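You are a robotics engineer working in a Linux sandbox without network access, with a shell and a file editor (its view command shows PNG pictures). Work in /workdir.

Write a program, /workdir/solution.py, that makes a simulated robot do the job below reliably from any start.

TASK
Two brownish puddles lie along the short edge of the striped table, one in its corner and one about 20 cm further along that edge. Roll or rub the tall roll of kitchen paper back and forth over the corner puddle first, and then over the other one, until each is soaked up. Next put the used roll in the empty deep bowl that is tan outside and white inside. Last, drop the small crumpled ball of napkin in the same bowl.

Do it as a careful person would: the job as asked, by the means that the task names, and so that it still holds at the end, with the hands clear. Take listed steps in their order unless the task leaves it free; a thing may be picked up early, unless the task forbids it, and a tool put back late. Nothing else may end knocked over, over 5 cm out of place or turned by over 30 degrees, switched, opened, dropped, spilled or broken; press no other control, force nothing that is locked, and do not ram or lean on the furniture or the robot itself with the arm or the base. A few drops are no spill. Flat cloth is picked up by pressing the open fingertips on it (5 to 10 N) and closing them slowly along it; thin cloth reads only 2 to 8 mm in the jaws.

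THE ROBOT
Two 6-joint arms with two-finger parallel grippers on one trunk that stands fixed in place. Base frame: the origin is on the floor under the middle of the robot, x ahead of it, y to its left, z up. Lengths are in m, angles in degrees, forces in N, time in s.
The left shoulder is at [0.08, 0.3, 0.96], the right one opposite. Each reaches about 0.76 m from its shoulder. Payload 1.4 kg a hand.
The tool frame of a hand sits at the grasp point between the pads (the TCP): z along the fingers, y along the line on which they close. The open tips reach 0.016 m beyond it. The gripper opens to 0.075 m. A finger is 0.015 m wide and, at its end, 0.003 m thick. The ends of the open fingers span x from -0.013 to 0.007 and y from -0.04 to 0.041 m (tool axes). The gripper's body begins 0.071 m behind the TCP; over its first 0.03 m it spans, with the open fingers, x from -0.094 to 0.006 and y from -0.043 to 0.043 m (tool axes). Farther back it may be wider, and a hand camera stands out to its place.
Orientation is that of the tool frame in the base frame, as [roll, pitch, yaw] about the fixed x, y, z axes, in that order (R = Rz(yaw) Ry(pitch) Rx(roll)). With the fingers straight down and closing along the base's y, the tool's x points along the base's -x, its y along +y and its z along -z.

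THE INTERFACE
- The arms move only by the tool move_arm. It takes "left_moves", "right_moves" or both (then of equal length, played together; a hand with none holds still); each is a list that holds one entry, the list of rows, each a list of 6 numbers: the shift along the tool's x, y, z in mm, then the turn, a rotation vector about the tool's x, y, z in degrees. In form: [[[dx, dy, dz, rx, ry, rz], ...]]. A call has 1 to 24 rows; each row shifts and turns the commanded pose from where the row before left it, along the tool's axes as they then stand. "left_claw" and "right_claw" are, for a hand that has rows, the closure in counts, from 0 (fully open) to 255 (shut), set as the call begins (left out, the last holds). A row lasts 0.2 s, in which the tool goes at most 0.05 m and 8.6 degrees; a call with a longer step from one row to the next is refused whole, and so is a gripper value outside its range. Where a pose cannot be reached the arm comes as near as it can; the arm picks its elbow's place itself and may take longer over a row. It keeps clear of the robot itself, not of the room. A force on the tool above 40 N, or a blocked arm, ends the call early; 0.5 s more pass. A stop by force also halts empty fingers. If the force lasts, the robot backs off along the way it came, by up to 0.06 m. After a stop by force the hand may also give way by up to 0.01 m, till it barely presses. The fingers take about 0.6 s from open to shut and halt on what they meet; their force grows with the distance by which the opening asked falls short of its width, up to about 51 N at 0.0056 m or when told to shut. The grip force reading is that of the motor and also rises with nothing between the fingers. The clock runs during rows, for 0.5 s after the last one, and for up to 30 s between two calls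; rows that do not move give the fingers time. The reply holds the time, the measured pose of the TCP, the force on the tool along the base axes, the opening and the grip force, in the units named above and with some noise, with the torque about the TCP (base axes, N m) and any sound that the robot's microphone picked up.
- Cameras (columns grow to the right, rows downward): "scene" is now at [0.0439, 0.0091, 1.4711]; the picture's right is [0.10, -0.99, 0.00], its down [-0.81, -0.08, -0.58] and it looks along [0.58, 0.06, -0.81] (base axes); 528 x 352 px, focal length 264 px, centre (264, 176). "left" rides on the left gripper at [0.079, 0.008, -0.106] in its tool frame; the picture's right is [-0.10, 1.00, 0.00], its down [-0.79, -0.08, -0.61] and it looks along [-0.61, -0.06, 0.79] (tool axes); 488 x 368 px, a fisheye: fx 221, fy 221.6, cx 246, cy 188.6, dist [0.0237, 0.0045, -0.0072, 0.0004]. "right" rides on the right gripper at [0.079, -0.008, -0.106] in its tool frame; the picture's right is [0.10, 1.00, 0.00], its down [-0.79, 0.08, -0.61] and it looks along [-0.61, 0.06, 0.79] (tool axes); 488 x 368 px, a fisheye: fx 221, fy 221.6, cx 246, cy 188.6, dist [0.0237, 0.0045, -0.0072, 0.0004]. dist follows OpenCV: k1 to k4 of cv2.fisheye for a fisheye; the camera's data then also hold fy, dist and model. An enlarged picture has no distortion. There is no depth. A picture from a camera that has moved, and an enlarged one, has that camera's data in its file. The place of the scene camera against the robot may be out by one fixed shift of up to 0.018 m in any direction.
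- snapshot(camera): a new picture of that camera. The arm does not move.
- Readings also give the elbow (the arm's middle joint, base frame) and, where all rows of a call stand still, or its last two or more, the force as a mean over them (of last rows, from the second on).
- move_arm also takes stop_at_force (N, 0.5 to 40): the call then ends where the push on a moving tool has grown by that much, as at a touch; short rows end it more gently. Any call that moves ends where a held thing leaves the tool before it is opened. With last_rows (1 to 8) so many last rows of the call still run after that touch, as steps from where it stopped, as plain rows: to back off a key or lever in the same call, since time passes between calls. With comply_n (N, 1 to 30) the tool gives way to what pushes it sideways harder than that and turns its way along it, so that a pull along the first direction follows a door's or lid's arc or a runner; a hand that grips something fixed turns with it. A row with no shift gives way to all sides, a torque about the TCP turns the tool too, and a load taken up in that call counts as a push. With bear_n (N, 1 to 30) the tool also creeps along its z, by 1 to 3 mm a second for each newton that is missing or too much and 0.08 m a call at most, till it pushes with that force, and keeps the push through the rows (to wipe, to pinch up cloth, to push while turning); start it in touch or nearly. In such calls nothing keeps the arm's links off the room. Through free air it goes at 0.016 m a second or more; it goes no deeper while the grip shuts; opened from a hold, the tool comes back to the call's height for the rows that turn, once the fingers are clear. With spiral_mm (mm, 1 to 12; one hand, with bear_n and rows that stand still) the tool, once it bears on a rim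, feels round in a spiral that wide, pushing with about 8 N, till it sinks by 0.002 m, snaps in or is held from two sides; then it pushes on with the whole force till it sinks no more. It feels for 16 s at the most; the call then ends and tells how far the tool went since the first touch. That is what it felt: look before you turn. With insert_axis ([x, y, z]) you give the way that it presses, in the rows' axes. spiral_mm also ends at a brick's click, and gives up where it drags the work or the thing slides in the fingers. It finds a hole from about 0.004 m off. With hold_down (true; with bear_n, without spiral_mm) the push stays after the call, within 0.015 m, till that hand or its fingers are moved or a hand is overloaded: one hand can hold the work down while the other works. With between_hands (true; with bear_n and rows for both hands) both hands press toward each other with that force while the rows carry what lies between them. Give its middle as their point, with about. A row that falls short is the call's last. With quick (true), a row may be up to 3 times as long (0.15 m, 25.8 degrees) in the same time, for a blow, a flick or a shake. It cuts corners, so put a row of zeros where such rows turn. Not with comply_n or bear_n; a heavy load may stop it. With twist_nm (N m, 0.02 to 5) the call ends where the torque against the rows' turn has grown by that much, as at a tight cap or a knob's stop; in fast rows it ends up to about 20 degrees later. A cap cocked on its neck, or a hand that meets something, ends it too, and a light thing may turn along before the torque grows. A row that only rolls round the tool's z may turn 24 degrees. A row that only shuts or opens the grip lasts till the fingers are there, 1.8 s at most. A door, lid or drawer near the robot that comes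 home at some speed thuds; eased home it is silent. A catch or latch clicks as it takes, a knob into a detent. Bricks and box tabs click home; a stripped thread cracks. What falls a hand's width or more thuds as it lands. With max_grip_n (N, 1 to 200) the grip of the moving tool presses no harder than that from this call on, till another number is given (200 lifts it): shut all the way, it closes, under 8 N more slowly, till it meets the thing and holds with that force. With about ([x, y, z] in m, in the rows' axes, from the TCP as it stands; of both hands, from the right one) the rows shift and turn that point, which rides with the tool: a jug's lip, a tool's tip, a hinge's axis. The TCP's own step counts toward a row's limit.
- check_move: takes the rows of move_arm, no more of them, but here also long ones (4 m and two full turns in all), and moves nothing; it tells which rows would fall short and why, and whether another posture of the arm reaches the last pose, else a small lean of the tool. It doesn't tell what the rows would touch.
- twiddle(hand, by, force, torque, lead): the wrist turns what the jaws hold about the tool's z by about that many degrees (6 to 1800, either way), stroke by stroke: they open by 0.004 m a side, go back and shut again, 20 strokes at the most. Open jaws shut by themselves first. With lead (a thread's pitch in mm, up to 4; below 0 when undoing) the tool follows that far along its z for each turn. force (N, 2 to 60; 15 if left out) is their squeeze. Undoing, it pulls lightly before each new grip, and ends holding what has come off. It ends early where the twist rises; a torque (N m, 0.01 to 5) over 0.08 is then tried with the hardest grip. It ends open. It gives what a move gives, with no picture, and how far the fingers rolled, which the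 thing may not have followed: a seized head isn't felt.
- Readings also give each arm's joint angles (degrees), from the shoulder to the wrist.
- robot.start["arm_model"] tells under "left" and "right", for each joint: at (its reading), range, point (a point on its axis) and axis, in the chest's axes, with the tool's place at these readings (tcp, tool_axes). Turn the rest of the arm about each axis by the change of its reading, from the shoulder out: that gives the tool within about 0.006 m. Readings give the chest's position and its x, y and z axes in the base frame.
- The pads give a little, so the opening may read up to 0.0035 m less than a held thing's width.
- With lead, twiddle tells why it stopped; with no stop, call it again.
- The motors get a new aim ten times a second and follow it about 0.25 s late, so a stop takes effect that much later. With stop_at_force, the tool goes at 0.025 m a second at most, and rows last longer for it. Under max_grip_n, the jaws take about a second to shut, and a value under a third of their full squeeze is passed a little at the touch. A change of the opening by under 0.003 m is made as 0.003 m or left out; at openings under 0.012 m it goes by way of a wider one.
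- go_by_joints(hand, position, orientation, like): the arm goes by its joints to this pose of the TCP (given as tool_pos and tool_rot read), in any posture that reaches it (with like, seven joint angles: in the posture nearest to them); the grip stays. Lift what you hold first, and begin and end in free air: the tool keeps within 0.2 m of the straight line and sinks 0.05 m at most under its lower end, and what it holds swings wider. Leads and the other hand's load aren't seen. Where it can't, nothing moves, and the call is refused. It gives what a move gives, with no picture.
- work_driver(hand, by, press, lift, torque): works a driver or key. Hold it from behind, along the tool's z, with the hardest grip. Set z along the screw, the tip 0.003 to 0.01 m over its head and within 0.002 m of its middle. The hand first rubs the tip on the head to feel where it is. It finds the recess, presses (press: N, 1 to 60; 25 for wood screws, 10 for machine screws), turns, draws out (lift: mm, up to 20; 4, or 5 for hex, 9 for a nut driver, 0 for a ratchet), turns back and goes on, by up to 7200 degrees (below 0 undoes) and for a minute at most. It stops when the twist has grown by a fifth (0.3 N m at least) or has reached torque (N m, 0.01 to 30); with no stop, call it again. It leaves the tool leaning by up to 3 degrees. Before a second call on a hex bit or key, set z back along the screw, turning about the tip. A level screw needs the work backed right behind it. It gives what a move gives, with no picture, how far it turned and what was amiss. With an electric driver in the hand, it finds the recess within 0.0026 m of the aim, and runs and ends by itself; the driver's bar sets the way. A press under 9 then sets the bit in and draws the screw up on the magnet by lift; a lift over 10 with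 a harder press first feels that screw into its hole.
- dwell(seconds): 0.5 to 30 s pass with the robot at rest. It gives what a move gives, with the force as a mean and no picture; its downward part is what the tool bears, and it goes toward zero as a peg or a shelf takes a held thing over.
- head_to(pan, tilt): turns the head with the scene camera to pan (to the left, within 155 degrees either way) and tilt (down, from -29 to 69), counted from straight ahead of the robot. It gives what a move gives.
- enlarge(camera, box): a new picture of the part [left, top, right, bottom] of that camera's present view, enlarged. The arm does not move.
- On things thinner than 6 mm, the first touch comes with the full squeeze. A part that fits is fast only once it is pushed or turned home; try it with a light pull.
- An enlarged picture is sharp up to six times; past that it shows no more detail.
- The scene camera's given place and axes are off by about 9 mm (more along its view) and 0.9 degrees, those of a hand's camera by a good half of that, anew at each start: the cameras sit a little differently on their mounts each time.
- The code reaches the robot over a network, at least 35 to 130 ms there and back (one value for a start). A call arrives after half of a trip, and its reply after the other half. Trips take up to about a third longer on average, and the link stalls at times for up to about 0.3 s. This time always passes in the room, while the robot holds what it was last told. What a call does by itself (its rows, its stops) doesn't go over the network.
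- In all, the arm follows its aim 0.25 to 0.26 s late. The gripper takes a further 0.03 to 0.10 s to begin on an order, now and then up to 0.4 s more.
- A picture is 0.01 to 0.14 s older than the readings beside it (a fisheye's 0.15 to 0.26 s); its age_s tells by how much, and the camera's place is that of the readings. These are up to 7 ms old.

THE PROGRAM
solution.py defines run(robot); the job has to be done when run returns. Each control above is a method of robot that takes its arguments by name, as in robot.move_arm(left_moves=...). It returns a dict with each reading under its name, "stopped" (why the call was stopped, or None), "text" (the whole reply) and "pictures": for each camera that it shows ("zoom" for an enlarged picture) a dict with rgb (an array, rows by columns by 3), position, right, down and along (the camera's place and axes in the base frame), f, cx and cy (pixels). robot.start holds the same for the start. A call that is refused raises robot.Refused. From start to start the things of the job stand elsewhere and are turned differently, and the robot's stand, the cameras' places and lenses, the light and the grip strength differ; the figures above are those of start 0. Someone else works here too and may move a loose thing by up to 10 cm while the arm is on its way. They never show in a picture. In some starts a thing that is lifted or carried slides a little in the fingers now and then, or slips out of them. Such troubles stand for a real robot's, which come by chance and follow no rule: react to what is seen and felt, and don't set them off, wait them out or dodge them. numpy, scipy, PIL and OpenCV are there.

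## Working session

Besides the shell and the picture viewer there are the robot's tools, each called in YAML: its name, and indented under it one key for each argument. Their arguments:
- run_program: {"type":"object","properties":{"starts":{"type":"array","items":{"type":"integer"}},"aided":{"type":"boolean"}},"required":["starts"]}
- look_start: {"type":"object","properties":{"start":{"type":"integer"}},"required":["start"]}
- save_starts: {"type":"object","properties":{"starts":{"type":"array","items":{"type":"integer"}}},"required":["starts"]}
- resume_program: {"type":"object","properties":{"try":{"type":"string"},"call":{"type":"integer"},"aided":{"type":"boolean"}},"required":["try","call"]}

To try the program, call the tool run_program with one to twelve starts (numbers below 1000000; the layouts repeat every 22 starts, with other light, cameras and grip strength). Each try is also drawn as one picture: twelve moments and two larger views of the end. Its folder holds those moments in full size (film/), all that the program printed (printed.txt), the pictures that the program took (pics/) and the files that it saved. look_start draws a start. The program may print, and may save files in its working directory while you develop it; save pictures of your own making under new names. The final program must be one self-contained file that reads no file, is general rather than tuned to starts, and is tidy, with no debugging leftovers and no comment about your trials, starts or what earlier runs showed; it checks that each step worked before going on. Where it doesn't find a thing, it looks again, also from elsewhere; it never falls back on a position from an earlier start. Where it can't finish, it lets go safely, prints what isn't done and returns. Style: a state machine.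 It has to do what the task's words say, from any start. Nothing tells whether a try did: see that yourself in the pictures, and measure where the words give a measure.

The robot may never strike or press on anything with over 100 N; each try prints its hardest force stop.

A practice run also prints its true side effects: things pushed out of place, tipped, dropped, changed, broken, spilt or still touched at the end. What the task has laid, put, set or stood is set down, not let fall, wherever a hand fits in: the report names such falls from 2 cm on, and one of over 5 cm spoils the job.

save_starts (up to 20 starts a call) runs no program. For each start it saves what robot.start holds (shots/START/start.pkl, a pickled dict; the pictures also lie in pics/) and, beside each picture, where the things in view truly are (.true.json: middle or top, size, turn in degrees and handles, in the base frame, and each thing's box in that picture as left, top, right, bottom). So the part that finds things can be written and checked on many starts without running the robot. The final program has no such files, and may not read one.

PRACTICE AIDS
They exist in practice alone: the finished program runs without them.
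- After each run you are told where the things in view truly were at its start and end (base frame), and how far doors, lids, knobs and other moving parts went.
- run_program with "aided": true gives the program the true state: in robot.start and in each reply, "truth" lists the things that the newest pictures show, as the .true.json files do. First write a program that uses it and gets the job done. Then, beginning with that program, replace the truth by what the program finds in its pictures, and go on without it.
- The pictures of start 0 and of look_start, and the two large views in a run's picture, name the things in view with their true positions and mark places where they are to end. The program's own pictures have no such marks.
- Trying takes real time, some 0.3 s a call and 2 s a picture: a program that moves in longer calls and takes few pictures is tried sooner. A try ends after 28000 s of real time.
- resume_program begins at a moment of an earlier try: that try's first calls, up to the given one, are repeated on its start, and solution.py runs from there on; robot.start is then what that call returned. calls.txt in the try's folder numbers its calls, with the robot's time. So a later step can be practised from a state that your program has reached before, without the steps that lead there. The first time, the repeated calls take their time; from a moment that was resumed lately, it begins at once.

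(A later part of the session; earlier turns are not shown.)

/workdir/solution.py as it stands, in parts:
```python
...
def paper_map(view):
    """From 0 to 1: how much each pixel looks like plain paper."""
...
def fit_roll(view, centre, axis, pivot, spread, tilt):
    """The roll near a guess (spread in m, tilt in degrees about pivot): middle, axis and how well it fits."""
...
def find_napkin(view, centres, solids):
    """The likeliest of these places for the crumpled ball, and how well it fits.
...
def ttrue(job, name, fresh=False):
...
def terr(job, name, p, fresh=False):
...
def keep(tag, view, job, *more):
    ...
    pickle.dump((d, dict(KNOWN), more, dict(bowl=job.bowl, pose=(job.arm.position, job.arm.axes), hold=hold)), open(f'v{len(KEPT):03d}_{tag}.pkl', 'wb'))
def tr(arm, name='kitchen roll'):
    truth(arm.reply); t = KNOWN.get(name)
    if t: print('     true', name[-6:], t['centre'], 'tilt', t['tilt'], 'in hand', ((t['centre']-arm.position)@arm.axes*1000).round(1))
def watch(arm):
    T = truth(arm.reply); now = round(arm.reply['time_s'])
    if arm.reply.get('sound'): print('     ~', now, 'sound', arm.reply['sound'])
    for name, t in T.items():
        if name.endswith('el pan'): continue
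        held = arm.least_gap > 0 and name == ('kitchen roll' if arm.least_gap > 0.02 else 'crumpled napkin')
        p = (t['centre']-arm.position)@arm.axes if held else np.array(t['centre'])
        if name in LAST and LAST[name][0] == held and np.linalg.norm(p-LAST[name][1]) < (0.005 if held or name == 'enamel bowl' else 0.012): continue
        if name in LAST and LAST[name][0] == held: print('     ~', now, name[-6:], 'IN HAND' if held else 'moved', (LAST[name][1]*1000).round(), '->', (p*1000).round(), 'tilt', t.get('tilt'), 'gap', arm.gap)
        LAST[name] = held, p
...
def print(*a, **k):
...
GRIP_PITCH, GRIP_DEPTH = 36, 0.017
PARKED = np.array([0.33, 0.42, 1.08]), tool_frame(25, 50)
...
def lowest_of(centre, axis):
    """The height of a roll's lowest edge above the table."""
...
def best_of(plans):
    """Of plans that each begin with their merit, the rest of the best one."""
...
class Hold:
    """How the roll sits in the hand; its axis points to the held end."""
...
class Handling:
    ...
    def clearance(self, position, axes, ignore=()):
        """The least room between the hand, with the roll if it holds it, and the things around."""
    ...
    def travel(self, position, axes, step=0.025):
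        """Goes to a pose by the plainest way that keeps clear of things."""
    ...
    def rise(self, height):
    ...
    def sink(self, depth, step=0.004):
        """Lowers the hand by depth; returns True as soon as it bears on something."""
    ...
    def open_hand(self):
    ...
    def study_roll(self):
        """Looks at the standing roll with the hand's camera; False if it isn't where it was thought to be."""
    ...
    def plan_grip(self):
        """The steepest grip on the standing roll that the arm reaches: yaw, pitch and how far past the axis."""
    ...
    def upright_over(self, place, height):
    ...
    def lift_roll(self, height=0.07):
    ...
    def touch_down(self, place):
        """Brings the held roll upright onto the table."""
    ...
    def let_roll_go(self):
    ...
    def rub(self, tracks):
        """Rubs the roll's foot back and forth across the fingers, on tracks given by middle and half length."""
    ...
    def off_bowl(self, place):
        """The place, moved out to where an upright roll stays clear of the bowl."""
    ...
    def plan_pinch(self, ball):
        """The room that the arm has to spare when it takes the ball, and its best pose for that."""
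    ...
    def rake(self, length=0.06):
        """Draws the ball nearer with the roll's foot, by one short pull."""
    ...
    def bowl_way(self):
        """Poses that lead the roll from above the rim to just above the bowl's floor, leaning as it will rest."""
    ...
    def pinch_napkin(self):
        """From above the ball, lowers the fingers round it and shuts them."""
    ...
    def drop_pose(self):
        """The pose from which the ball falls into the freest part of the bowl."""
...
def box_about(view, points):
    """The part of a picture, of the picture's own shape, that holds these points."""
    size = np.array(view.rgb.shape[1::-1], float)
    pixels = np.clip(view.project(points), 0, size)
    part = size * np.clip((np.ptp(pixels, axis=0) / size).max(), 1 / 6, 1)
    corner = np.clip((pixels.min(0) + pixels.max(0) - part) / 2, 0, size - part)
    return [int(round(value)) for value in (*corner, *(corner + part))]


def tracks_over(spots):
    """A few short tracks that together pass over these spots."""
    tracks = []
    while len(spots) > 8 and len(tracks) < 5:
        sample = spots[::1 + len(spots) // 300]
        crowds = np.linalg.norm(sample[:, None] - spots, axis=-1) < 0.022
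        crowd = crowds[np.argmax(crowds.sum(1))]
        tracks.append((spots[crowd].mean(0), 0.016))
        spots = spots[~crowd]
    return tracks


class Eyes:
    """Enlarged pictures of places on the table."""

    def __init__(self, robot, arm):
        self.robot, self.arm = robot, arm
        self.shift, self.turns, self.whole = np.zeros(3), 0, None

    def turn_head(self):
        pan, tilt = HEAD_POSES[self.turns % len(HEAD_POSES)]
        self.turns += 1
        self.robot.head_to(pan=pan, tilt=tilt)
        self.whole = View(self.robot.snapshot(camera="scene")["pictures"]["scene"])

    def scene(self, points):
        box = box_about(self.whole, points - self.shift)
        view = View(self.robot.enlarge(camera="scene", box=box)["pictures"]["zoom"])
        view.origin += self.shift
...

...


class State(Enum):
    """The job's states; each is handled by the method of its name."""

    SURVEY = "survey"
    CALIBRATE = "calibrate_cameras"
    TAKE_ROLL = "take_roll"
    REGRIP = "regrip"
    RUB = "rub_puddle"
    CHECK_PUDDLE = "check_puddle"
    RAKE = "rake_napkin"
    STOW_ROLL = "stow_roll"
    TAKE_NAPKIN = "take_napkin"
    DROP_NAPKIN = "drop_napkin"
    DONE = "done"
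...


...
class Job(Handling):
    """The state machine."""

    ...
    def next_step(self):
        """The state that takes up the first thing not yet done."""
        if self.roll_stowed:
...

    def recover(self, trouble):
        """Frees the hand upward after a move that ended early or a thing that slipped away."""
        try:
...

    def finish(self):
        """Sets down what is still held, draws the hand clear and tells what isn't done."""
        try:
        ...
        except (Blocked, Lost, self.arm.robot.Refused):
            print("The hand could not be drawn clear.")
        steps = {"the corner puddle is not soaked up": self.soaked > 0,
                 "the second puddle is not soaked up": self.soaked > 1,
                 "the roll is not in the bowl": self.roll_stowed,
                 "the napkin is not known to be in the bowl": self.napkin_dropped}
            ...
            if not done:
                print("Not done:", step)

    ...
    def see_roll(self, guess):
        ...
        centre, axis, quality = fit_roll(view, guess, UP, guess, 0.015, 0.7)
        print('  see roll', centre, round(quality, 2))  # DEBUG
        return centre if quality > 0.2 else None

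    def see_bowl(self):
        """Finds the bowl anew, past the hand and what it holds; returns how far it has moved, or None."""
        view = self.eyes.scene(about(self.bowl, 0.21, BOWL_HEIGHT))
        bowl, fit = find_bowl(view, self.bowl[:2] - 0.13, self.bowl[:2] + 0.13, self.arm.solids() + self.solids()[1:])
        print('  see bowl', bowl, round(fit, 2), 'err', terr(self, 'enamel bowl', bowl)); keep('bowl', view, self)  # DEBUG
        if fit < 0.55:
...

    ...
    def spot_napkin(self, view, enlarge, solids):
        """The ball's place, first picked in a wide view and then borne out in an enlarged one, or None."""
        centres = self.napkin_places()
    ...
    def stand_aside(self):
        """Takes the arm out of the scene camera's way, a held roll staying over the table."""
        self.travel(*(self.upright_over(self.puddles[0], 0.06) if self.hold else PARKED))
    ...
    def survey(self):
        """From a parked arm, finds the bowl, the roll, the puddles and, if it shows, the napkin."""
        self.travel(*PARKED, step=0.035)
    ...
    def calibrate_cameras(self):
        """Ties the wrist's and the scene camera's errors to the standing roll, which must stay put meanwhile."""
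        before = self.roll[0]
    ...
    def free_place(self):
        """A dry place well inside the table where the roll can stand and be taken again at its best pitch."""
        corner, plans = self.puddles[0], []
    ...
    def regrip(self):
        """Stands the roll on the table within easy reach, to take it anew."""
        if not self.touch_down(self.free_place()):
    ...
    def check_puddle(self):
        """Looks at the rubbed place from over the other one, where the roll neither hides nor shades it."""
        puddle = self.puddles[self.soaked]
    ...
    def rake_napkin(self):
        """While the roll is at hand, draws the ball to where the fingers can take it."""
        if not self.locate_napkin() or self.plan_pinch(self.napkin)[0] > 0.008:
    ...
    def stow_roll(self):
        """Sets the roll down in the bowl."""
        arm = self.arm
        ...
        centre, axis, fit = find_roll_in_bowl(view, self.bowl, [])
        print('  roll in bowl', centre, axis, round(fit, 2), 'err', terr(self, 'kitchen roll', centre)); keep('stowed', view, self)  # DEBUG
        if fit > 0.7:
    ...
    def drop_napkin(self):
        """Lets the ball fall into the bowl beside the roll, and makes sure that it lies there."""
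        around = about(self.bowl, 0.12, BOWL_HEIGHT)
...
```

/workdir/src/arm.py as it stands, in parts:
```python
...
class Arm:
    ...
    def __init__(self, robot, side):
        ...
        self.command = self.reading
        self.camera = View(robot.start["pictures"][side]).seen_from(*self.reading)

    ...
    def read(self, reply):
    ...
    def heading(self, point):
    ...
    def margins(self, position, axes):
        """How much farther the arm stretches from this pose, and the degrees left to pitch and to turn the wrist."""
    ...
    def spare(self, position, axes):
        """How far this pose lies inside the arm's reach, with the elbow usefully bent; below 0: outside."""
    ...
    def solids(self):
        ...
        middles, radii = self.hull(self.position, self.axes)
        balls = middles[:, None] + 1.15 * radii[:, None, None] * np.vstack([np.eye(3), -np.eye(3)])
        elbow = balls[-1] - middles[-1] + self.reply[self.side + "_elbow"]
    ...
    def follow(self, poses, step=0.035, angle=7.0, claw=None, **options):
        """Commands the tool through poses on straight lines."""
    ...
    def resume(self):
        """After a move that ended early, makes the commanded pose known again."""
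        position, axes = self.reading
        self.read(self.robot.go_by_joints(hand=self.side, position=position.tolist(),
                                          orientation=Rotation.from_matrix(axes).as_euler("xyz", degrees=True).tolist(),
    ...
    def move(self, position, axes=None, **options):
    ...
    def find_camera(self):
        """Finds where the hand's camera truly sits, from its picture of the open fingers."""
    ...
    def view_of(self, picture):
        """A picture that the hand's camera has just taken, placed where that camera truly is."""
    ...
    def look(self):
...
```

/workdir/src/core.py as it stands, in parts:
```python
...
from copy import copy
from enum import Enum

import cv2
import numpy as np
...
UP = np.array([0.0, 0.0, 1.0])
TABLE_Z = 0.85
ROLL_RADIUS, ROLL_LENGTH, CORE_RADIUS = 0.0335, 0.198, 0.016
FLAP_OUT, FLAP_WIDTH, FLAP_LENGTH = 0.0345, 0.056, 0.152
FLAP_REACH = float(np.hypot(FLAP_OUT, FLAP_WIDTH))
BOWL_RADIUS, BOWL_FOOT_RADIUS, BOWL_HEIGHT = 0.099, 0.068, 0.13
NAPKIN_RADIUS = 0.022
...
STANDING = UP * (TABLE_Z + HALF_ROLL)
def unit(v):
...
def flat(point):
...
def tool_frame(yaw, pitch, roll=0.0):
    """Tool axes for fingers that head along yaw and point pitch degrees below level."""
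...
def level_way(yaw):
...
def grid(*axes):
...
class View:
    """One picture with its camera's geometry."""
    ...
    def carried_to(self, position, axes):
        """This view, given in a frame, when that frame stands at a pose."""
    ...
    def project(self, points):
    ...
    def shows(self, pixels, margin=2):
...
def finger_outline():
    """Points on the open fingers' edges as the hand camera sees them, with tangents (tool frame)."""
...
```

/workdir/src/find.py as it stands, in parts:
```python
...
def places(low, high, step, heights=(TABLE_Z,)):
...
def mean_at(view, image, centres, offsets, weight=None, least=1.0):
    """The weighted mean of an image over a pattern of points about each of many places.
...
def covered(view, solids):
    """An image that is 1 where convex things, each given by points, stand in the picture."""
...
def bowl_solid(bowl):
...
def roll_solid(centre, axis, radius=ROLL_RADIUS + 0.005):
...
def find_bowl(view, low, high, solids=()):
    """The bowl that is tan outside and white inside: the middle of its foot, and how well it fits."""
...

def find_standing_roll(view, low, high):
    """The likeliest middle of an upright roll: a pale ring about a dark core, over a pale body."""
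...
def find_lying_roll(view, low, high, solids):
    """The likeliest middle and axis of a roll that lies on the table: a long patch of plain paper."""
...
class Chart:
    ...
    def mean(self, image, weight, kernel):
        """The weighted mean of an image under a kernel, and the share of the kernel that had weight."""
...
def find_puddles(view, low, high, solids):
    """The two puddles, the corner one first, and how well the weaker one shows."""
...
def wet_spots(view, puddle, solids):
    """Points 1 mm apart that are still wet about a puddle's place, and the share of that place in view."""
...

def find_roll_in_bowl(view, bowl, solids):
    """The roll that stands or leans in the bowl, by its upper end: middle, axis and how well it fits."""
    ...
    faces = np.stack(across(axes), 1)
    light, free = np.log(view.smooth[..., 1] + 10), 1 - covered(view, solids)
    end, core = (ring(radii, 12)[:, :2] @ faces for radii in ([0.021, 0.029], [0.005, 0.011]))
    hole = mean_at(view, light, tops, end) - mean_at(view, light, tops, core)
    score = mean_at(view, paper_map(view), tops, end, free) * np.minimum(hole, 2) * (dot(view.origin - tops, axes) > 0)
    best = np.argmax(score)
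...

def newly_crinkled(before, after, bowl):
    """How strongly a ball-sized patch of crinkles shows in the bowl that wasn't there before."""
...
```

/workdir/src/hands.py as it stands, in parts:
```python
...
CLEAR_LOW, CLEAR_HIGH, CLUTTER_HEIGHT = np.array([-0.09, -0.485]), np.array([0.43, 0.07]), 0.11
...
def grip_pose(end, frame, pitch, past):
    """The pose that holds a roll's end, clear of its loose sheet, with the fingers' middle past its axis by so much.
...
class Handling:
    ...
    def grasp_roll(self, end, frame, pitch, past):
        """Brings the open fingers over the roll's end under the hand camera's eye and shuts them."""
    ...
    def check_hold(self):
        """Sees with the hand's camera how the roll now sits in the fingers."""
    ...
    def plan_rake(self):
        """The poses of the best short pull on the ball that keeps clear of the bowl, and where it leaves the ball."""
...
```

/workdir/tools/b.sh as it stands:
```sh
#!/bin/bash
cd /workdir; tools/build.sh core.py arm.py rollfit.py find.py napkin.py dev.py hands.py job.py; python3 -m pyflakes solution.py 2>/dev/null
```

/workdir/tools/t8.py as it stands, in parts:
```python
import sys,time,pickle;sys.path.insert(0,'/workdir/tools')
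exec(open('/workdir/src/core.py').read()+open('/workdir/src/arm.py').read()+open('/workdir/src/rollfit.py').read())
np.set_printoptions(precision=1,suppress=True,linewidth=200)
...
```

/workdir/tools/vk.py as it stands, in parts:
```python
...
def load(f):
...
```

```bash
cd /workdir && cat > src/job.py <<'E'


WORK_LOW, WORK_HIGH = np.array([0.32, -0.4]), np.array([0.92, 0.44])
HEAD_POSES = ((8, 48), (0, 54), (16, 42))


def block(low, high, top):
    return grid([low[0], high[0]], [low[1], high[1]], [TABLE_Z, TABLE_Z + top])


def about(point, reach, top=0.0):
    return block(point[:2] - reach, point[:2] + reach, top)


def box_about(view, points):
    """The part of a picture, of the picture's own shape, that holds these points."""
    size = np.array(view.rgb.shape[1::-1], float)
    pixels = np.clip(view.project(points), 0, size)
    part = size * np.clip((np.ptp(pixels, axis=0) / size).max(), 1 / 6, 1)
    corner = np.clip((pixels.min(0) + pixels.max(0) - part) / 2, 0, size - part)
    return [int(round(value)) for value in (*corner, *(corner + part))]


def in_sight(view, centres, solids):
    """At which of these places a view would show the whole ball."""
    return mean_at(view, 1 - covered(view, solids), centres, 1.2 * NAPKIN_RADIUS * STAR) > 0.95


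def tracks_over(spots):
    """A few short tracks that together pass over these spots."""
    tracks = []
    while len(spots) > 8 and len(tracks) < 5:
        sample = spots[::1 + len(spots) // 300]
        crowds = np.linalg.norm(sample[:, None] - spots, axis=-1) < 0.022
        crowd = crowds[np.argmax(crowds.sum(1))]
        tracks.append((spots[crowd].mean(0), 0.016))
        spots = spots[~crowd]
    return tracks


class Eyes:
    """Enlarged pictures of places on the table."""

    def __init__(self, robot, arm):
        self.robot, self.arm = robot, arm
        self.shift, self.turns, self.whole = np.zeros(3), 0, None

    def turn_head(self):
        pan, tilt = HEAD_POSES[self.turns % len(HEAD_POSES)]
        self.turns += 1
        self.robot.head_to(pan=pan, tilt=tilt)
        self.whole = View(self.robot.snapshot(camera="scene")["pictures"]["scene"])

    def scene(self, points):
        box = box_about(self.whole, points - self.shift)
        view = View(self.robot.enlarge(camera="scene", box=box)["pictures"]["zoom"])
        view.origin += self.shift
        return view

    def hand(self, whole, points):
        reply = self.robot.enlarge(camera=self.arm.side, box=box_about(whole, points))
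        return self.arm.view_of(reply["pictures"]["zoom"])


class State(Enum):
    """The job's states; each is handled by the method of its name."""

    START = "start"
    SURVEY = "survey"
    CALIBRATE = "calibrate_cameras"
    TAKE_ROLL = "take_roll"
    REGRIP = "regrip"
    RUB = "rub_puddle"
    CHECK_PUDDLE = "check_puddle"
    RAKE = "rake_napkin"
    STOW_ROLL = "stow_roll"
    TAKE_NAPKIN = "take_napkin"
    DROP_NAPKIN = "drop_napkin"
    DONE = "done"
    GIVE_UP = "give_up"


MOST_VISITS = {State.SURVEY: 20, State.TAKE_ROLL: 14, State.RUB: 12, State.CHECK_PUDDLE: 12, State.RAKE: 16}


class Job(Handling):
    """The state machine."""

    def __init__(self, robot):
        super().__init__(robot)
        self.eyes = Eyes(robot, self.arm)
        self.calibrated = False
        self.soaked, self.passes, self.leftovers = 0, 0, None
        self.napkin_near = self.roll_stowed = self.napkin_dropped = False

    def run(self):
        state, visits = State.START, Counter()
        while state not in (State.DONE, State.GIVE_UP):
            visits[state] += 1
            print(state.name, round(self.arm.reply['time_s']))  # DEBUG
            try:
                state = getattr(self, state.value)() if visits[state] <= MOST_VISITS.get(state, 7) else State.GIVE_UP
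            except (Blocked, Lost, self.arm.robot.Refused) as trouble:
                print('TROUBLE', repr(trouble), self.arm.position, self.arm.reply['text'][:150].replace('\n', ' '))  # DEBUG
                state = self.recover(trouble)
        self.finish()

    def next_step(self):
        """The state that takes up the first thing not yet done."""
        if self.roll_stowed:
            return State.DONE if self.napkin_dropped else State.TAKE_NAPKIN
        if not self.hold:
            return State.SURVEY
        if self.hold.pitch < GRIP_PITCH - 12:
            return State.REGRIP
        if self.soaked < 2:
            return State.RUB
        return State.STOW_ROLL if self.napkin_near else State.RAKE

    def recover(self, trouble):
        """Frees the hand upward after a move that ended early or a thing that slipped away."""
        try:
            self.arm.resume()
            if isinstance(trouble, Lost) or not self.hold:
                self.open_hand()
            self.rise(np.clip(TABLE_Z + 0.3 - self.arm.position[2], 0, 0.08))
        except (Blocked, Lost, self.arm.robot.Refused) as again:
            print('TROUBLE again', repr(again))  # DEBUG
            self.hold = self.hold if self.arm.gap > self.arm.least_gap else None
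        return self.next_step()

    def finish(self):
        """Sets down what is still held, draws the hand clear and tells what isn't done."""
        try:
            if self.hold:
                self.touch_down(self.free_place())
                self.let_roll_go()
            self.open_hand()
            self.travel(*PARKED)
        except (Blocked, Lost, self.arm.robot.Refused):
            print("The hand could not be drawn clear.")
        steps = {"the corner puddle is not soaked up": self.soaked > 0,
                 "the second puddle is not soaked up": self.soaked > 1,
                 "the roll is not in the bowl": self.roll_stowed,
                 "the napkin is not in the bowl": self.napkin_dropped}
        for step, done in steps.items():
            if not done:
                print("Not done:", step)

    def solids(self, radius=ROLL_RADIUS + 0.005):
        """The bowl and the roll, to tell what they hide."""
        roll = self.held if self.hold else self.roll
        return [bowl_solid(self.bowl)] + ([] if roll is None else [roll_solid(*roll, radius)])

    def see_roll(self, guess, axis=UP):
        """The middle and axis of the roll near a guess, as the scene camera sees it closely, or None."""
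        view = self.eyes.scene(roll_solid(guess, axis, 0.07) + np.outer(np.repeat([-0.02, 0.02], 56), axis))
        centre, axis, quality = fit_roll(view, guess, axis, guess, 0.015, 0.7 if axis[2] == 1 else 6)
        print('  see roll', centre, axis, round(quality, 2), 'err', terr(self, 'kitchen roll', centre))  # DEBUG
        return (centre, axis) if quality > 0.2 else None

    def see_bowl(self):
        """Finds the bowl anew, past the hand and what it holds; returns how far it has moved, or None."""
        view = self.eyes.scene(about(self.bowl, 0.21, BOWL_HEIGHT))
        bowl, fit = find_bowl(view, self.bowl[:2] - 0.13, self.bowl[:2] + 0.13, self.arm.solids() + self.solids()[1:])
        print('  see bowl', bowl, round(fit, 2), 'err', terr(self, 'enamel bowl', bowl)); keep('bowl', view, self)  # DEBUG
        if fit < 0.55:
            return None
        moved, self.bowl = np.linalg.norm(bowl - self.bowl), bowl
        return moved

    def see_roll_in_bowl(self):
        view = self.eyes.scene(about(self.bowl, 0.14, ROLL_LENGTH))
        centre, axis, fit = find_roll_in_bowl(view, self.bowl)
        print('  roll in bowl', centre, axis, round(fit, 2), 'err', terr(self, 'kitchen roll', centre)); keep('stowed', view, self)  # DEBUG
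        return (centre, axis) if fit > 0.9 else None

    def see_roll_on_table(self, view):
        """The roll that stands, or else lies, on the table, or None."""
        guess, fit = find_standing_roll(view, WORK_LOW, WORK_HIGH)
        print('  standing', guess, round(fit, 2))  # DEBUG
        roll = self.see_roll(guess) if fit > 0.7 else None
        if roll is not None:
            return (flat(roll[0]) + STANDING if self.calibrated else roll[0]), UP
        if self.puddles is None:
            return None
        view = self.eyes.scene(block(*self.clear_part(), 0.07))
        guess, axis, fit = find_lying_roll(view, *self.clear_part(), [bowl_solid(self.bowl)])
        print('  lying', guess, axis, round(fit, 2), 'err', terr(self, 'kitchen roll', guess)); keep('lying', view, self)  # DEBUG
        roll = self.see_roll(guess, axis) if fit > 0.4 else None
        return roll and (flat(roll[0]) + UP * (TABLE_Z + ROLL_RADIUS), unit(flat(roll[1])))

    def clear_part(self):
        return self.puddles[0][:2] + CLEAR_LOW + 0.015, self.puddles[0][:2] + CLEAR_HIGH - 0.015

    def napkin_places(self, step):
        centres = places(*self.clear_part(), step, [TABLE_Z + 0.02])
        return centres[np.linalg.norm(flat(self.bowl)[:2] - centres[:, :2], axis=1) > BOWL_FOOT_RADIUS + NAPKIN_RADIUS]

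    def spot_napkin(self, view, enlarge, solids):
        """The ball's place, first picked in a wide view and then borne out in an enlarged one, or None."""
        centres = self.napkin_places(0.005)
        centres = centres[view.shows(view.project(centres), 6)]
        for _ in range(2):
            if len(centres) < 100:
                break
            guess, fit = find_napkin(view, centres, solids)
            print('  napkin?', guess, round(fit, 2), 'err', terr(self, 'crumpled napkin', guess)); keep('nap', view, self, solids, centres)  # DEBUG
            if fit < 0.3:
                break
            close = enlarge(about(guess, 0.1))
            ball, fit = find_napkin(close, guess + grid(*[np.arange(-0.03, 0.031, 0.002)] * 2, [0]), solids)
            print('  napkin!', ball, round(fit, 2), 'err', terr(self, 'crumpled napkin', ball)); keep('napz', close, self, solids, guess)  # DEBUG
            if fit > 0.55:
                return ball
            centres = centres[np.linalg.norm(centres - guess, axis=1) > 0.04]
        return None

    def napkin_by_hand(self):
        view = self.arm.look()
        return self.spot_napkin(view, lambda points: self.eyes.hand(view, points), self.solids())

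    def stand_aside(self):
        """Takes the arm out of the scene camera's way, a held roll staying over the table."""
        self.travel(*(self.upright_over(self.puddles[0], 0.06) if self.hold else PARKED))

    def plan_lookout(self, centres, weights):
        """The hand's pose from which its camera best shows these weighted places, and which of them it shows."""
        arm, plans = self.arm, []
        spots = places(*self.clear_part(), 0.05, [TABLE_Z + 0.26])
        for spot, (aside, pitch) in product(spots, grid([-40, -20, 0, 20, 40], [44, 58])):
            axes = tool_frame(arm.heading(spot) + aside, pitch)
            if arm.spare(spot, axes) < 0.005 or self.clearance(spot, axes) < 0.04:
                continue
            view = arm.camera.carried_to(spot, axes)
            roll = self.hold.roll(spot, axes) if self.hold else self.roll
            shown = in_sight(view, centres, [bowl_solid(self.bowl), roll_solid(*roll, FLAP_REACH),
                                             spot + finger_outline()[0] @ axes.T])
            plans.append((weights @ (shown / np.linalg.norm(centres - view.origin, axis=1) ** 2), (spot, axes), shown))
        return best_of(plans)

    def locate_napkin(self, lookouts=3):
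        """Looks for the ball with the scene camera, then with the hand's from some lookouts; True if it is found."""
        last, self.napkin = self.napkin, None
        self.stand_aside()
        self.see_bowl()
        view, solids = self.eyes.scene(block(*self.clear_part(), 0.05)), self.solids() + self.arm.solids()
        self.napkin = self.spot_napkin(view, self.eyes.scene, solids)
        centres = self.napkin_places(0.02)
        weights = np.where(in_sight(view, centres, self.solids()), 1.0, 30.0)
        if last is not None:
            weights[np.linalg.norm(centres - last, axis=1) < 0.04] += 100
        for _ in range(lookouts):
            if self.napkin is not None:
                break
            pose, shown = self.plan_lookout(centres, weights)
            print('  lookout', pose[0], pose[1][:, 2], shown.sum(), (weights > 1).sum(), (shown & (weights > 1)).sum())  # DEBUG
            self.travel(*pose)
            self.napkin = self.napkin_by_hand()
            weights[shown] *= 0.02
        return self.napkin is not None

    def start(self):
        arm = self.arm
        arm.find_camera()
        self.eyes.turn_head()
        arm.move(flat(arm.position) + UP * (TABLE_Z + 0.19), tool_frame(0, 55))
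        return State.SURVEY

    def survey(self):
        """From a parked arm, finds the bowl, the roll, the puddles and, if it shows, the napkin."""
        self.travel(*PARKED, step=0.035)
        view = self.eyes.scene(block(WORK_LOW, WORK_HIGH, ROLL_LENGTH))
        bowl, fit = find_bowl(view, WORK_LOW, WORK_HIGH)
        print('  bowl', bowl, round(fit, 2), 'err', terr(self, 'enamel bowl', bowl, True)); keep('survey', view, self)  # DEBUG
        if fit < 0.55:
            return self.look_again()
        self.bowl = bowl
        self.roll = self.see_roll_in_bowl() if self.soaked else None
        self.roll_stowed = self.roll is not None and self.soaked == 2 and self.napkin_near
        self.roll = self.roll or self.see_roll_on_table(view)
        if self.roll is None:
            return self.look_again()
        if not self.calibrated:
            return State.CALIBRATE
        if self.puddles is None:
            puddles, fit = find_puddles(view, WORK_LOW - 0.06, WORK_HIGH, self.solids())
            print('  puddles', puddles, round(fit, 2), 'rel', [((p - ttrue(self, 'enamel bowl'))[:2] * 1000).round() for p in puddles])  # DEBUG
            if fit < 0.4:
                return self.look_again()
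            self.puddles = puddles
        if self.roll_stowed:
            return self.next_step()
        ball = self.spot_napkin(view, self.eyes.scene, self.solids())
        self.napkin = self.napkin if ball is None else ball
        return State.TAKE_ROLL

    def look_again(self):
        self.eyes.turn_head()
        return State.SURVEY

    def calibrate_cameras(self):
        """Ties the wrist's and the scene camera's errors to the standing roll, which must stay put meanwhile."""
        before = self.roll[0]
        if self.study_roll():
            self.travel(*PARKED, step=0.035)
            after = self.see_roll(before)
            if after is not None and np.linalg.norm(flat(after[0] - before)) < 0.015:
                self.eyes.shift += flat(self.roll[0]) + STANDING - (before + after[0]) / 2
                print('  shift', self.eyes.shift * 1000, 'cal', round(self.arm.bend, 1), round(self.arm.twist, 1))  # DEBUG
                self.calibrated = True
        return State.SURVEY

    def take_roll(self):
        plan = self.plan_grip()
        if plan is None:
            return self.look_again()
        in_bowl = np.linalg.norm(flat(self.roll[0] - self.bowl)) < BOWL_RADIUS
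        if not self.grasp_roll(*plan):
            return State.SURVEY
        self.lift_roll(BOWL_HEIGHT + 0.03 if in_bowl else 0.07)
        self.check_hold()
        return self.next_step()

    def free_place(self):
        """A dry place well inside the table where the roll can stand and be taken again at its best pitch."""
        corner, plans = self.puddles[0], []
        for place in corner + grid(np.arange(0.06, 0.17, 0.01), np.arange(-0.16, -0.02, 0.01), [0]):
            pose = place + UP * (ROLL_LENGTH + 0.03), tool_frame(self.arm.heading(place), GRIP_PITCH)
            room = [min(np.linalg.norm(place - puddle) for puddle in self.puddles) - 0.085, self.arm.spare(*pose),
                    np.linalg.norm(place - self.bowl) - 0.18, corner[1] - place[1] - 0.03]
            if self.napkin is not None:
                room.append(np.linalg.norm(flat(place - self.napkin)) - 0.08)
            plans.append((min(room), place))
        return best_of(plans)[0]

    def regrip(self):
        """Stands the roll on the table within easy reach, to take it anew."""
        if not self.touch_down(self.free_place()):
            return self.next_step()
        self.let_roll_go()
        self.roll = flat(self.roll[0]) + STANDING, UP
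        return State.TAKE_ROLL

    def rub_puddle(self):
        puddle = self.puddles[self.soaked]
        ahead = 0.027 * level_way(self.arm.heading(puddle))
        tracks = [(puddle, 0.028), (puddle + ahead, 0.022), (puddle - ahead, 0.022)]
        self.rub(tracks if self.leftovers is None else tracks_over(self.leftovers))
        self.passes += 1
        return State.CHECK_PUDDLE

    def check_puddle(self):
        """Looks at the rubbed place from over the other one, where the roll neither hides nor shades it."""
        puddle = self.puddles[self.soaked]
        self.see_bowl()
        self.travel(*self.upright_over(self.off_bowl(self.puddles[1 - self.soaked]), 0.06))
        view = self.eyes.scene(about(puddle, 0.11))
        self.leftovers, seen = wet_spots(view, puddle, self.solids() + self.arm.solids())
        print('  wet', len(self.leftovers), round(seen, 2), [((t[0]-puddle)[:2]*1000).round() for t in tracks_over(self.leftovers)]); keep('wet', view, self, puddle)  # DEBUG
        if len(self.leftovers) <= (25 if self.passes < 3 else 250):
            self.soaked, self.passes, self.leftovers = self.soaked + 1, 0, None
        return self.next_step()

    def rake_napkin(self):
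        """While the roll is at hand, draws the ball to where the fingers can take it."""
        plan = self.locate_napkin() and self.plan_pinch(self.napkin)[0] < 0.008 and self.plan_rake()
        if plan:
            self.rake(*plan)
        self.napkin_near = not plan
        return self.next_step()

    def stow_roll(self):
        """Sets the roll down in the bowl."""
        self.travel(*self.bowl_way()[0])
        self.check_hold()
        moved = self.see_bowl()
        if moved is None:
            self.stand_aside()
            self.see_bowl()
        if moved is None or moved > 0.015:
            return State.STOW_ROLL
        self.arm.follow(self.bowl_way(), step=0.012)
        touched = self.sink(0.045)
        print('  in bowl', touched, round(lowest_of(*self.held), 3)); tr(self.arm)  # DEBUG
        if not touched or lowest_of(*self.held) > 0.03:
            self.arm.follow(self.bowl_way()[::-1], step=0.012)
            return State.STOW_ROLL
        self.let_roll_go()
        return State.SURVEY

    def take_napkin(self):
        if not self.locate_napkin():
            self.eyes.turn_head()
            return State.TAKE_NAPKIN
        for _ in range(3):
            margin, point, axes = self.plan_pinch(self.napkin)
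            print('  pinch', round(margin, 3), point, axes[:, 2])  # DEBUG
            if margin < -0.004:
                self.napkin_near = self.roll_stowed = False
                return State.SURVEY
            self.travel(point + 0.085 * UP, axes)
            ball = self.napkin_by_hand()
            if ball is None:
                return State.TAKE_NAPKIN
            moved, self.napkin = np.linalg.norm(ball - self.napkin), ball
            if moved < 0.025:
                break
        return State.DROP_NAPKIN if self.pinch_napkin() else State.TAKE_NAPKIN

    def drop_napkin(self):
        """Lets the ball fall into the bowl beside the roll, and makes sure that it lies there."""
        around = about(self.bowl, 0.12, BOWL_HEIGHT)
        before = self.eyes.scene(around)
        for _ in range(3):
            self.travel(*self.drop_pose())
            if (self.see_bowl() or 0) < 0.02:
                break
        print('  drop', self.arm.position - self.bowl); tr(self.arm, 'crumpled napkin')  # DEBUG
        self.open_hand()
        self.travel(*PARKED)
        after = self.eyes.scene(around)
        print('  crinkled', newly_crinkled(before, after, self.bowl), 'nap at', ttrue(self, 'crumpled napkin', True) - self.bowl); keep('before', before, self); keep('after', after, self)  # DEBUG
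        self.napkin_dropped = newly_crinkled(before, after, self.bowl) > 0.25 or not self.locate_napkin(1)
        return self.next_step()


def run(robot):
    Job(robot).run()
E
python3 - <<'E'
s=open('/workdir/src/core.py').read()
s=s.replace("from enum import Enum\n","from enum import Enum\nfrom itertools import product\n")
s=s.replace("TABLE_Z = 0.85\n","STAR = np.vstack([np.eye(3), -np.eye(3)])\nTABLE_Z = 0.85\n")
open('/workdir/src/core.py','w').write(s)
s=open('/workdir/src/arm.py').read()
s=s.replace("np.vstack([np.eye(3), -np.eye(3)])","STAR")
s=s.replace('''        position, axes = self.reading
        self.read(self.robot.go_by''','''        position, axes = self.reading
        self.read(self.robot.go_by''')
open('/workdir/src/arm.py','w').write(s)
s=open('/workdir/src/find.py').read()
s=s.replace("def find_roll_in_bowl(view, bowl, solids):","def find_roll_in_bowl(view, bowl):")
s=s.replace("    light, free = np.log(view.smooth[..., 1] + 10), 1 - covered(view, solids)\n","    light = np.log(view.smooth[..., 1] + 10)\n").replace("paper_map(view), tops, end, free)","paper_map(view), tops, end)")
open('/workdir/src/find.py','w').write(s)
E
tools/b.sh; cat > /tmp/t2.py <<'E'
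import sys,os;sys.path.insert(0,'/workdir/tools');os.chdir('/tmp')
import pickle,time,numpy as np
exec(open('/workdir/solution.py').read()); print=builtins.print
class R: pass
r=R();r.start=pickle.load(open('/workdir/shots/10/start.pkl','rb'));j=Job(r);a=j.arm
a.find_camera();print(a.camera_shift,a.margins(a.position,a.axes))
j.bowl=np.array([0.59,-0.13,0.85]);j.puddles=[j.bowl+[-0.047,0.387,0],j.bowl+[-0.047,0.197,0]]
for roll in [(np.array([0.793,0.126,0.949]),UP),(np.array([0.6,0.126,0.949]),UP),(np.array([0.6,0.126,0.8835]),level_way(0)),(np.array([0.6,0.126,0.8835]),level_way(60)),(np.array([0.6,0.126,0.8835]),level_way(-20)),(np.array([0.7,0.126,0.8835]),level_way(80)),(np.array([0.7,0.126,0.8835]),level_way(0)),(np.array([0.5,0.2,0.8835]),level_way(0)),(np.array([0.55,-0.12,0.955]),unit([-0.6,0.2,0.77]))]:
    j.roll=roll;t=time.time();p=j.plan_grip();print(roll, p and (p[0],p[1][:,0],p[2:],a.spare(*grip_pose(*p))),round(time.time()-t,2))
j.roll=(np.array([0.6,0.126,0.949]),UP);p=j.plan_grip();a.position,a.axes=grip_pose(*p);j.hold=Hold(a,*j.roll);j.roll=None;print(j.hold.pitch,j.hold.depth)
c=j.napkin_places(0.02);v=View(r.start['pictures']['scene']);w=np.where(in_sight(v,c,[bowl_solid(j.bowl)]),1.,30.)
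for k in range(3):
    t=time.time();pose,sh=j.plan_lookout(c,w);print(pose[0],pose[1][:,2],sh.sum(),(w>1).sum(),(sh&(w>1)).sum(),sh[np.argmin(np.linalg.norm(c-[0.758,-0.059,0.87],axis=1))],time.time()-t);w[sh]*=0.02
for b,n in [((0.59,-0.13),(0.758,-0.059)),((0.49,-0.18),(0.623,-0.13)),((0.54,-0.13),(0.691,-0.03)),((0.54,-0.13),(0.627,0.013)),((0.54,-0.13),(0.533,0.003)),((0.59,-0.23),(0.76,-0.161)),((0.59,-0.18),(0.637,-0.01))]:
    j.bowl=np.r_[b,0.85];j.puddles=[j.bowl+[-0.047,0.387,0]]*2;j.napkin=np.r_[n,0.87];print(b,n)
    for k in range(7):
        m=j.plan_pinch(j.napkin)[0];print('    margin',round(m,3),j.napkin)
        if m>=0.008: break
        t=time.time();p=j.plan_rake()
        if not p: print('NO PLAN');break
        j.napkin=p[1]
print(time.time()-t)
E
python3 /tmp/t2.py
```

```text
[-0.005 -0.004  0.004] (np.float64(0.10824949753063684), np.float64(23.851558062656892), np.float64(76.70031555662196))
(array([0.793, 0.126, 0.949]), array([0., 0., 1.])) (array([0.793, 0.126, 1.048]), array([ 0.973, -0.231,  0.   ]), (np.float64(-10.0), np.float64(0.002)), np.float64(0.007738143380978724)) 0.15
(array([0.6  , 0.126, 0.949]), array([0., 0., 1.])) (array([0.6  , 0.126, 1.048]), array([ 0.952, -0.307,  0.   ]), (np.float64(36.0), np.float64(0.002)), np.float64(0.04692782727281236)) 0.22
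(array([0.6  , 0.126, 0.883]), array([1., 0., 0.])) None 0.25
(array([0.6  , 0.126, 0.883]), array([0.5  , 0.866, 0.   ])) (array([0.55 , 0.04 , 0.883]), array([ 0.31 , -0.179, -0.934]), (np.float64(-20.0), np.float64(0.002)), np.float64(0.028686802344112194)) 0.38
(array([0.6  , 0.126, 0.883]), array([ 0.94 , -0.342,  0.   ])) None 0.25
(array([0.7  , 0.126, 0.883]), array([0.174, 0.985, 0.   ])) (array([0.717, 0.223, 0.883]), array([ 0.696, -0.123, -0.708]), (np.float64(10.0), np.float64(-0.004)), np.float64(0.010721708340137692)) 0.35
(array([0.7  , 0.126, 0.883]), array([1., 0., 0.])) None 0.24
(array([0.5  , 0.2  , 0.883]), array([1., 0., 0.])) (array([0.599, 0.2  , 0.883]), array([ 0.   , -0.18 , -0.984]), (np.float64(-26.0), np.float64(0.002)), np.float64(0.03143199364527177)) 0.25
(array([ 0.55 , -0.12 ,  0.955]), array([-0.602,  0.201,  0.773])) (array([ 0.49 , -0.1  ,  1.032]), array([ 0.4  , -0.762,  0.51 ]), (np.float64(36.0), np.float64(0.002)), np.float64(0.13046106345269473)) 0.17
36.0 0.018453085056010572
[0.568 0.287 1.11 ] [ 0.719 -0.019 -0.695] 149 117 78 True 0.2673013210296631
[0.468 0.287 1.11 ] [ 0.504  0.165 -0.848] 213 39 1 True 0.27344727516174316
[0.468 0.287 1.11 ] [ 0.566  0.444 -0.695] 139 38 0 False 0.266538143157959
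(0.59, -0.13) (0.758, -0.059)
    margin -0.123 [ 0.758 -0.059  0.87 ]
  rake [ 20.      0.06  -15.      0.031   0.009   0.054]
    margin -0.068 [ 0.717 -0.015  0.87 ]
  rake [ 20.      0.06  -30.      0.044   0.009   0.054]
    margin -0.014 [0.675 0.028 0.87 ]
  rake [ 20.      0.06  -30.      0.046   0.009   0.028]
    margin 0.019 [0.632 0.07  0.87 ]
(0.49, -0.18) (0.623, -0.13)
    margin -0.049 [ 0.623 -0.13   0.87 ]
  rake [ 20.      0.06  -45.      0.021   0.009   0.033]
    margin -0.016 [ 0.591 -0.079  0.87 ]
  rake [ 20.      0.06  -45.      0.022   0.009   0.029]
    margin 0.013 [ 0.557 -0.03   0.87 ]
(0.54, -0.13) (0.691, -0.03)
    margin -0.052 [ 0.691 -0.03   0.87 ]
  rake [ 20.      0.06  -30.      0.049   0.009   0.054]
    margin 0.002 [0.651 0.014 0.87 ]
  rake [ 20.      0.06  -30.      0.051   0.009   0.012]
    margin 0.018 [0.609 0.057 0.87 ]
(0.54, -0.13) (0.627, 0.013)
    margin 0.009 [0.627 0.013 0.87 ]
(0.54, -0.13) (0.533, 0.003)
    margin 0.016 [0.533 0.003 0.87 ]
(0.59, -0.23) (0.76, -0.161)
    margin -0.175 [ 0.76  -0.161  0.87 ]
  rake [ 20.      0.06  -15.      0.021   0.009   0.055]
    margin -0.12 [ 0.724 -0.113  0.87 ]
  rake [  0.      0.06  -15.      0.046   0.009   0.058]
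    margin -0.062 [ 0.673 -0.081  0.87 ]
  rake [  0.      0.06  -15.      0.045   0.009   0.058]
    margin -0.004 [ 0.622 -0.049  0.87 ]
  rake [  0.      0.06  -15.      0.046   0.009   0.018]
    margin 0.018 [ 0.571 -0.018  0.87 ]
(0.59, -0.18) (0.637, -0.01)
    margin 0.003 [ 0.637 -0.01   0.87 ]
  rake [  0.      0.06  -15.      0.045   0.009   0.011]
    margin 0.018 [0.584 0.018 0.87 ]
0.6155369281768799
```

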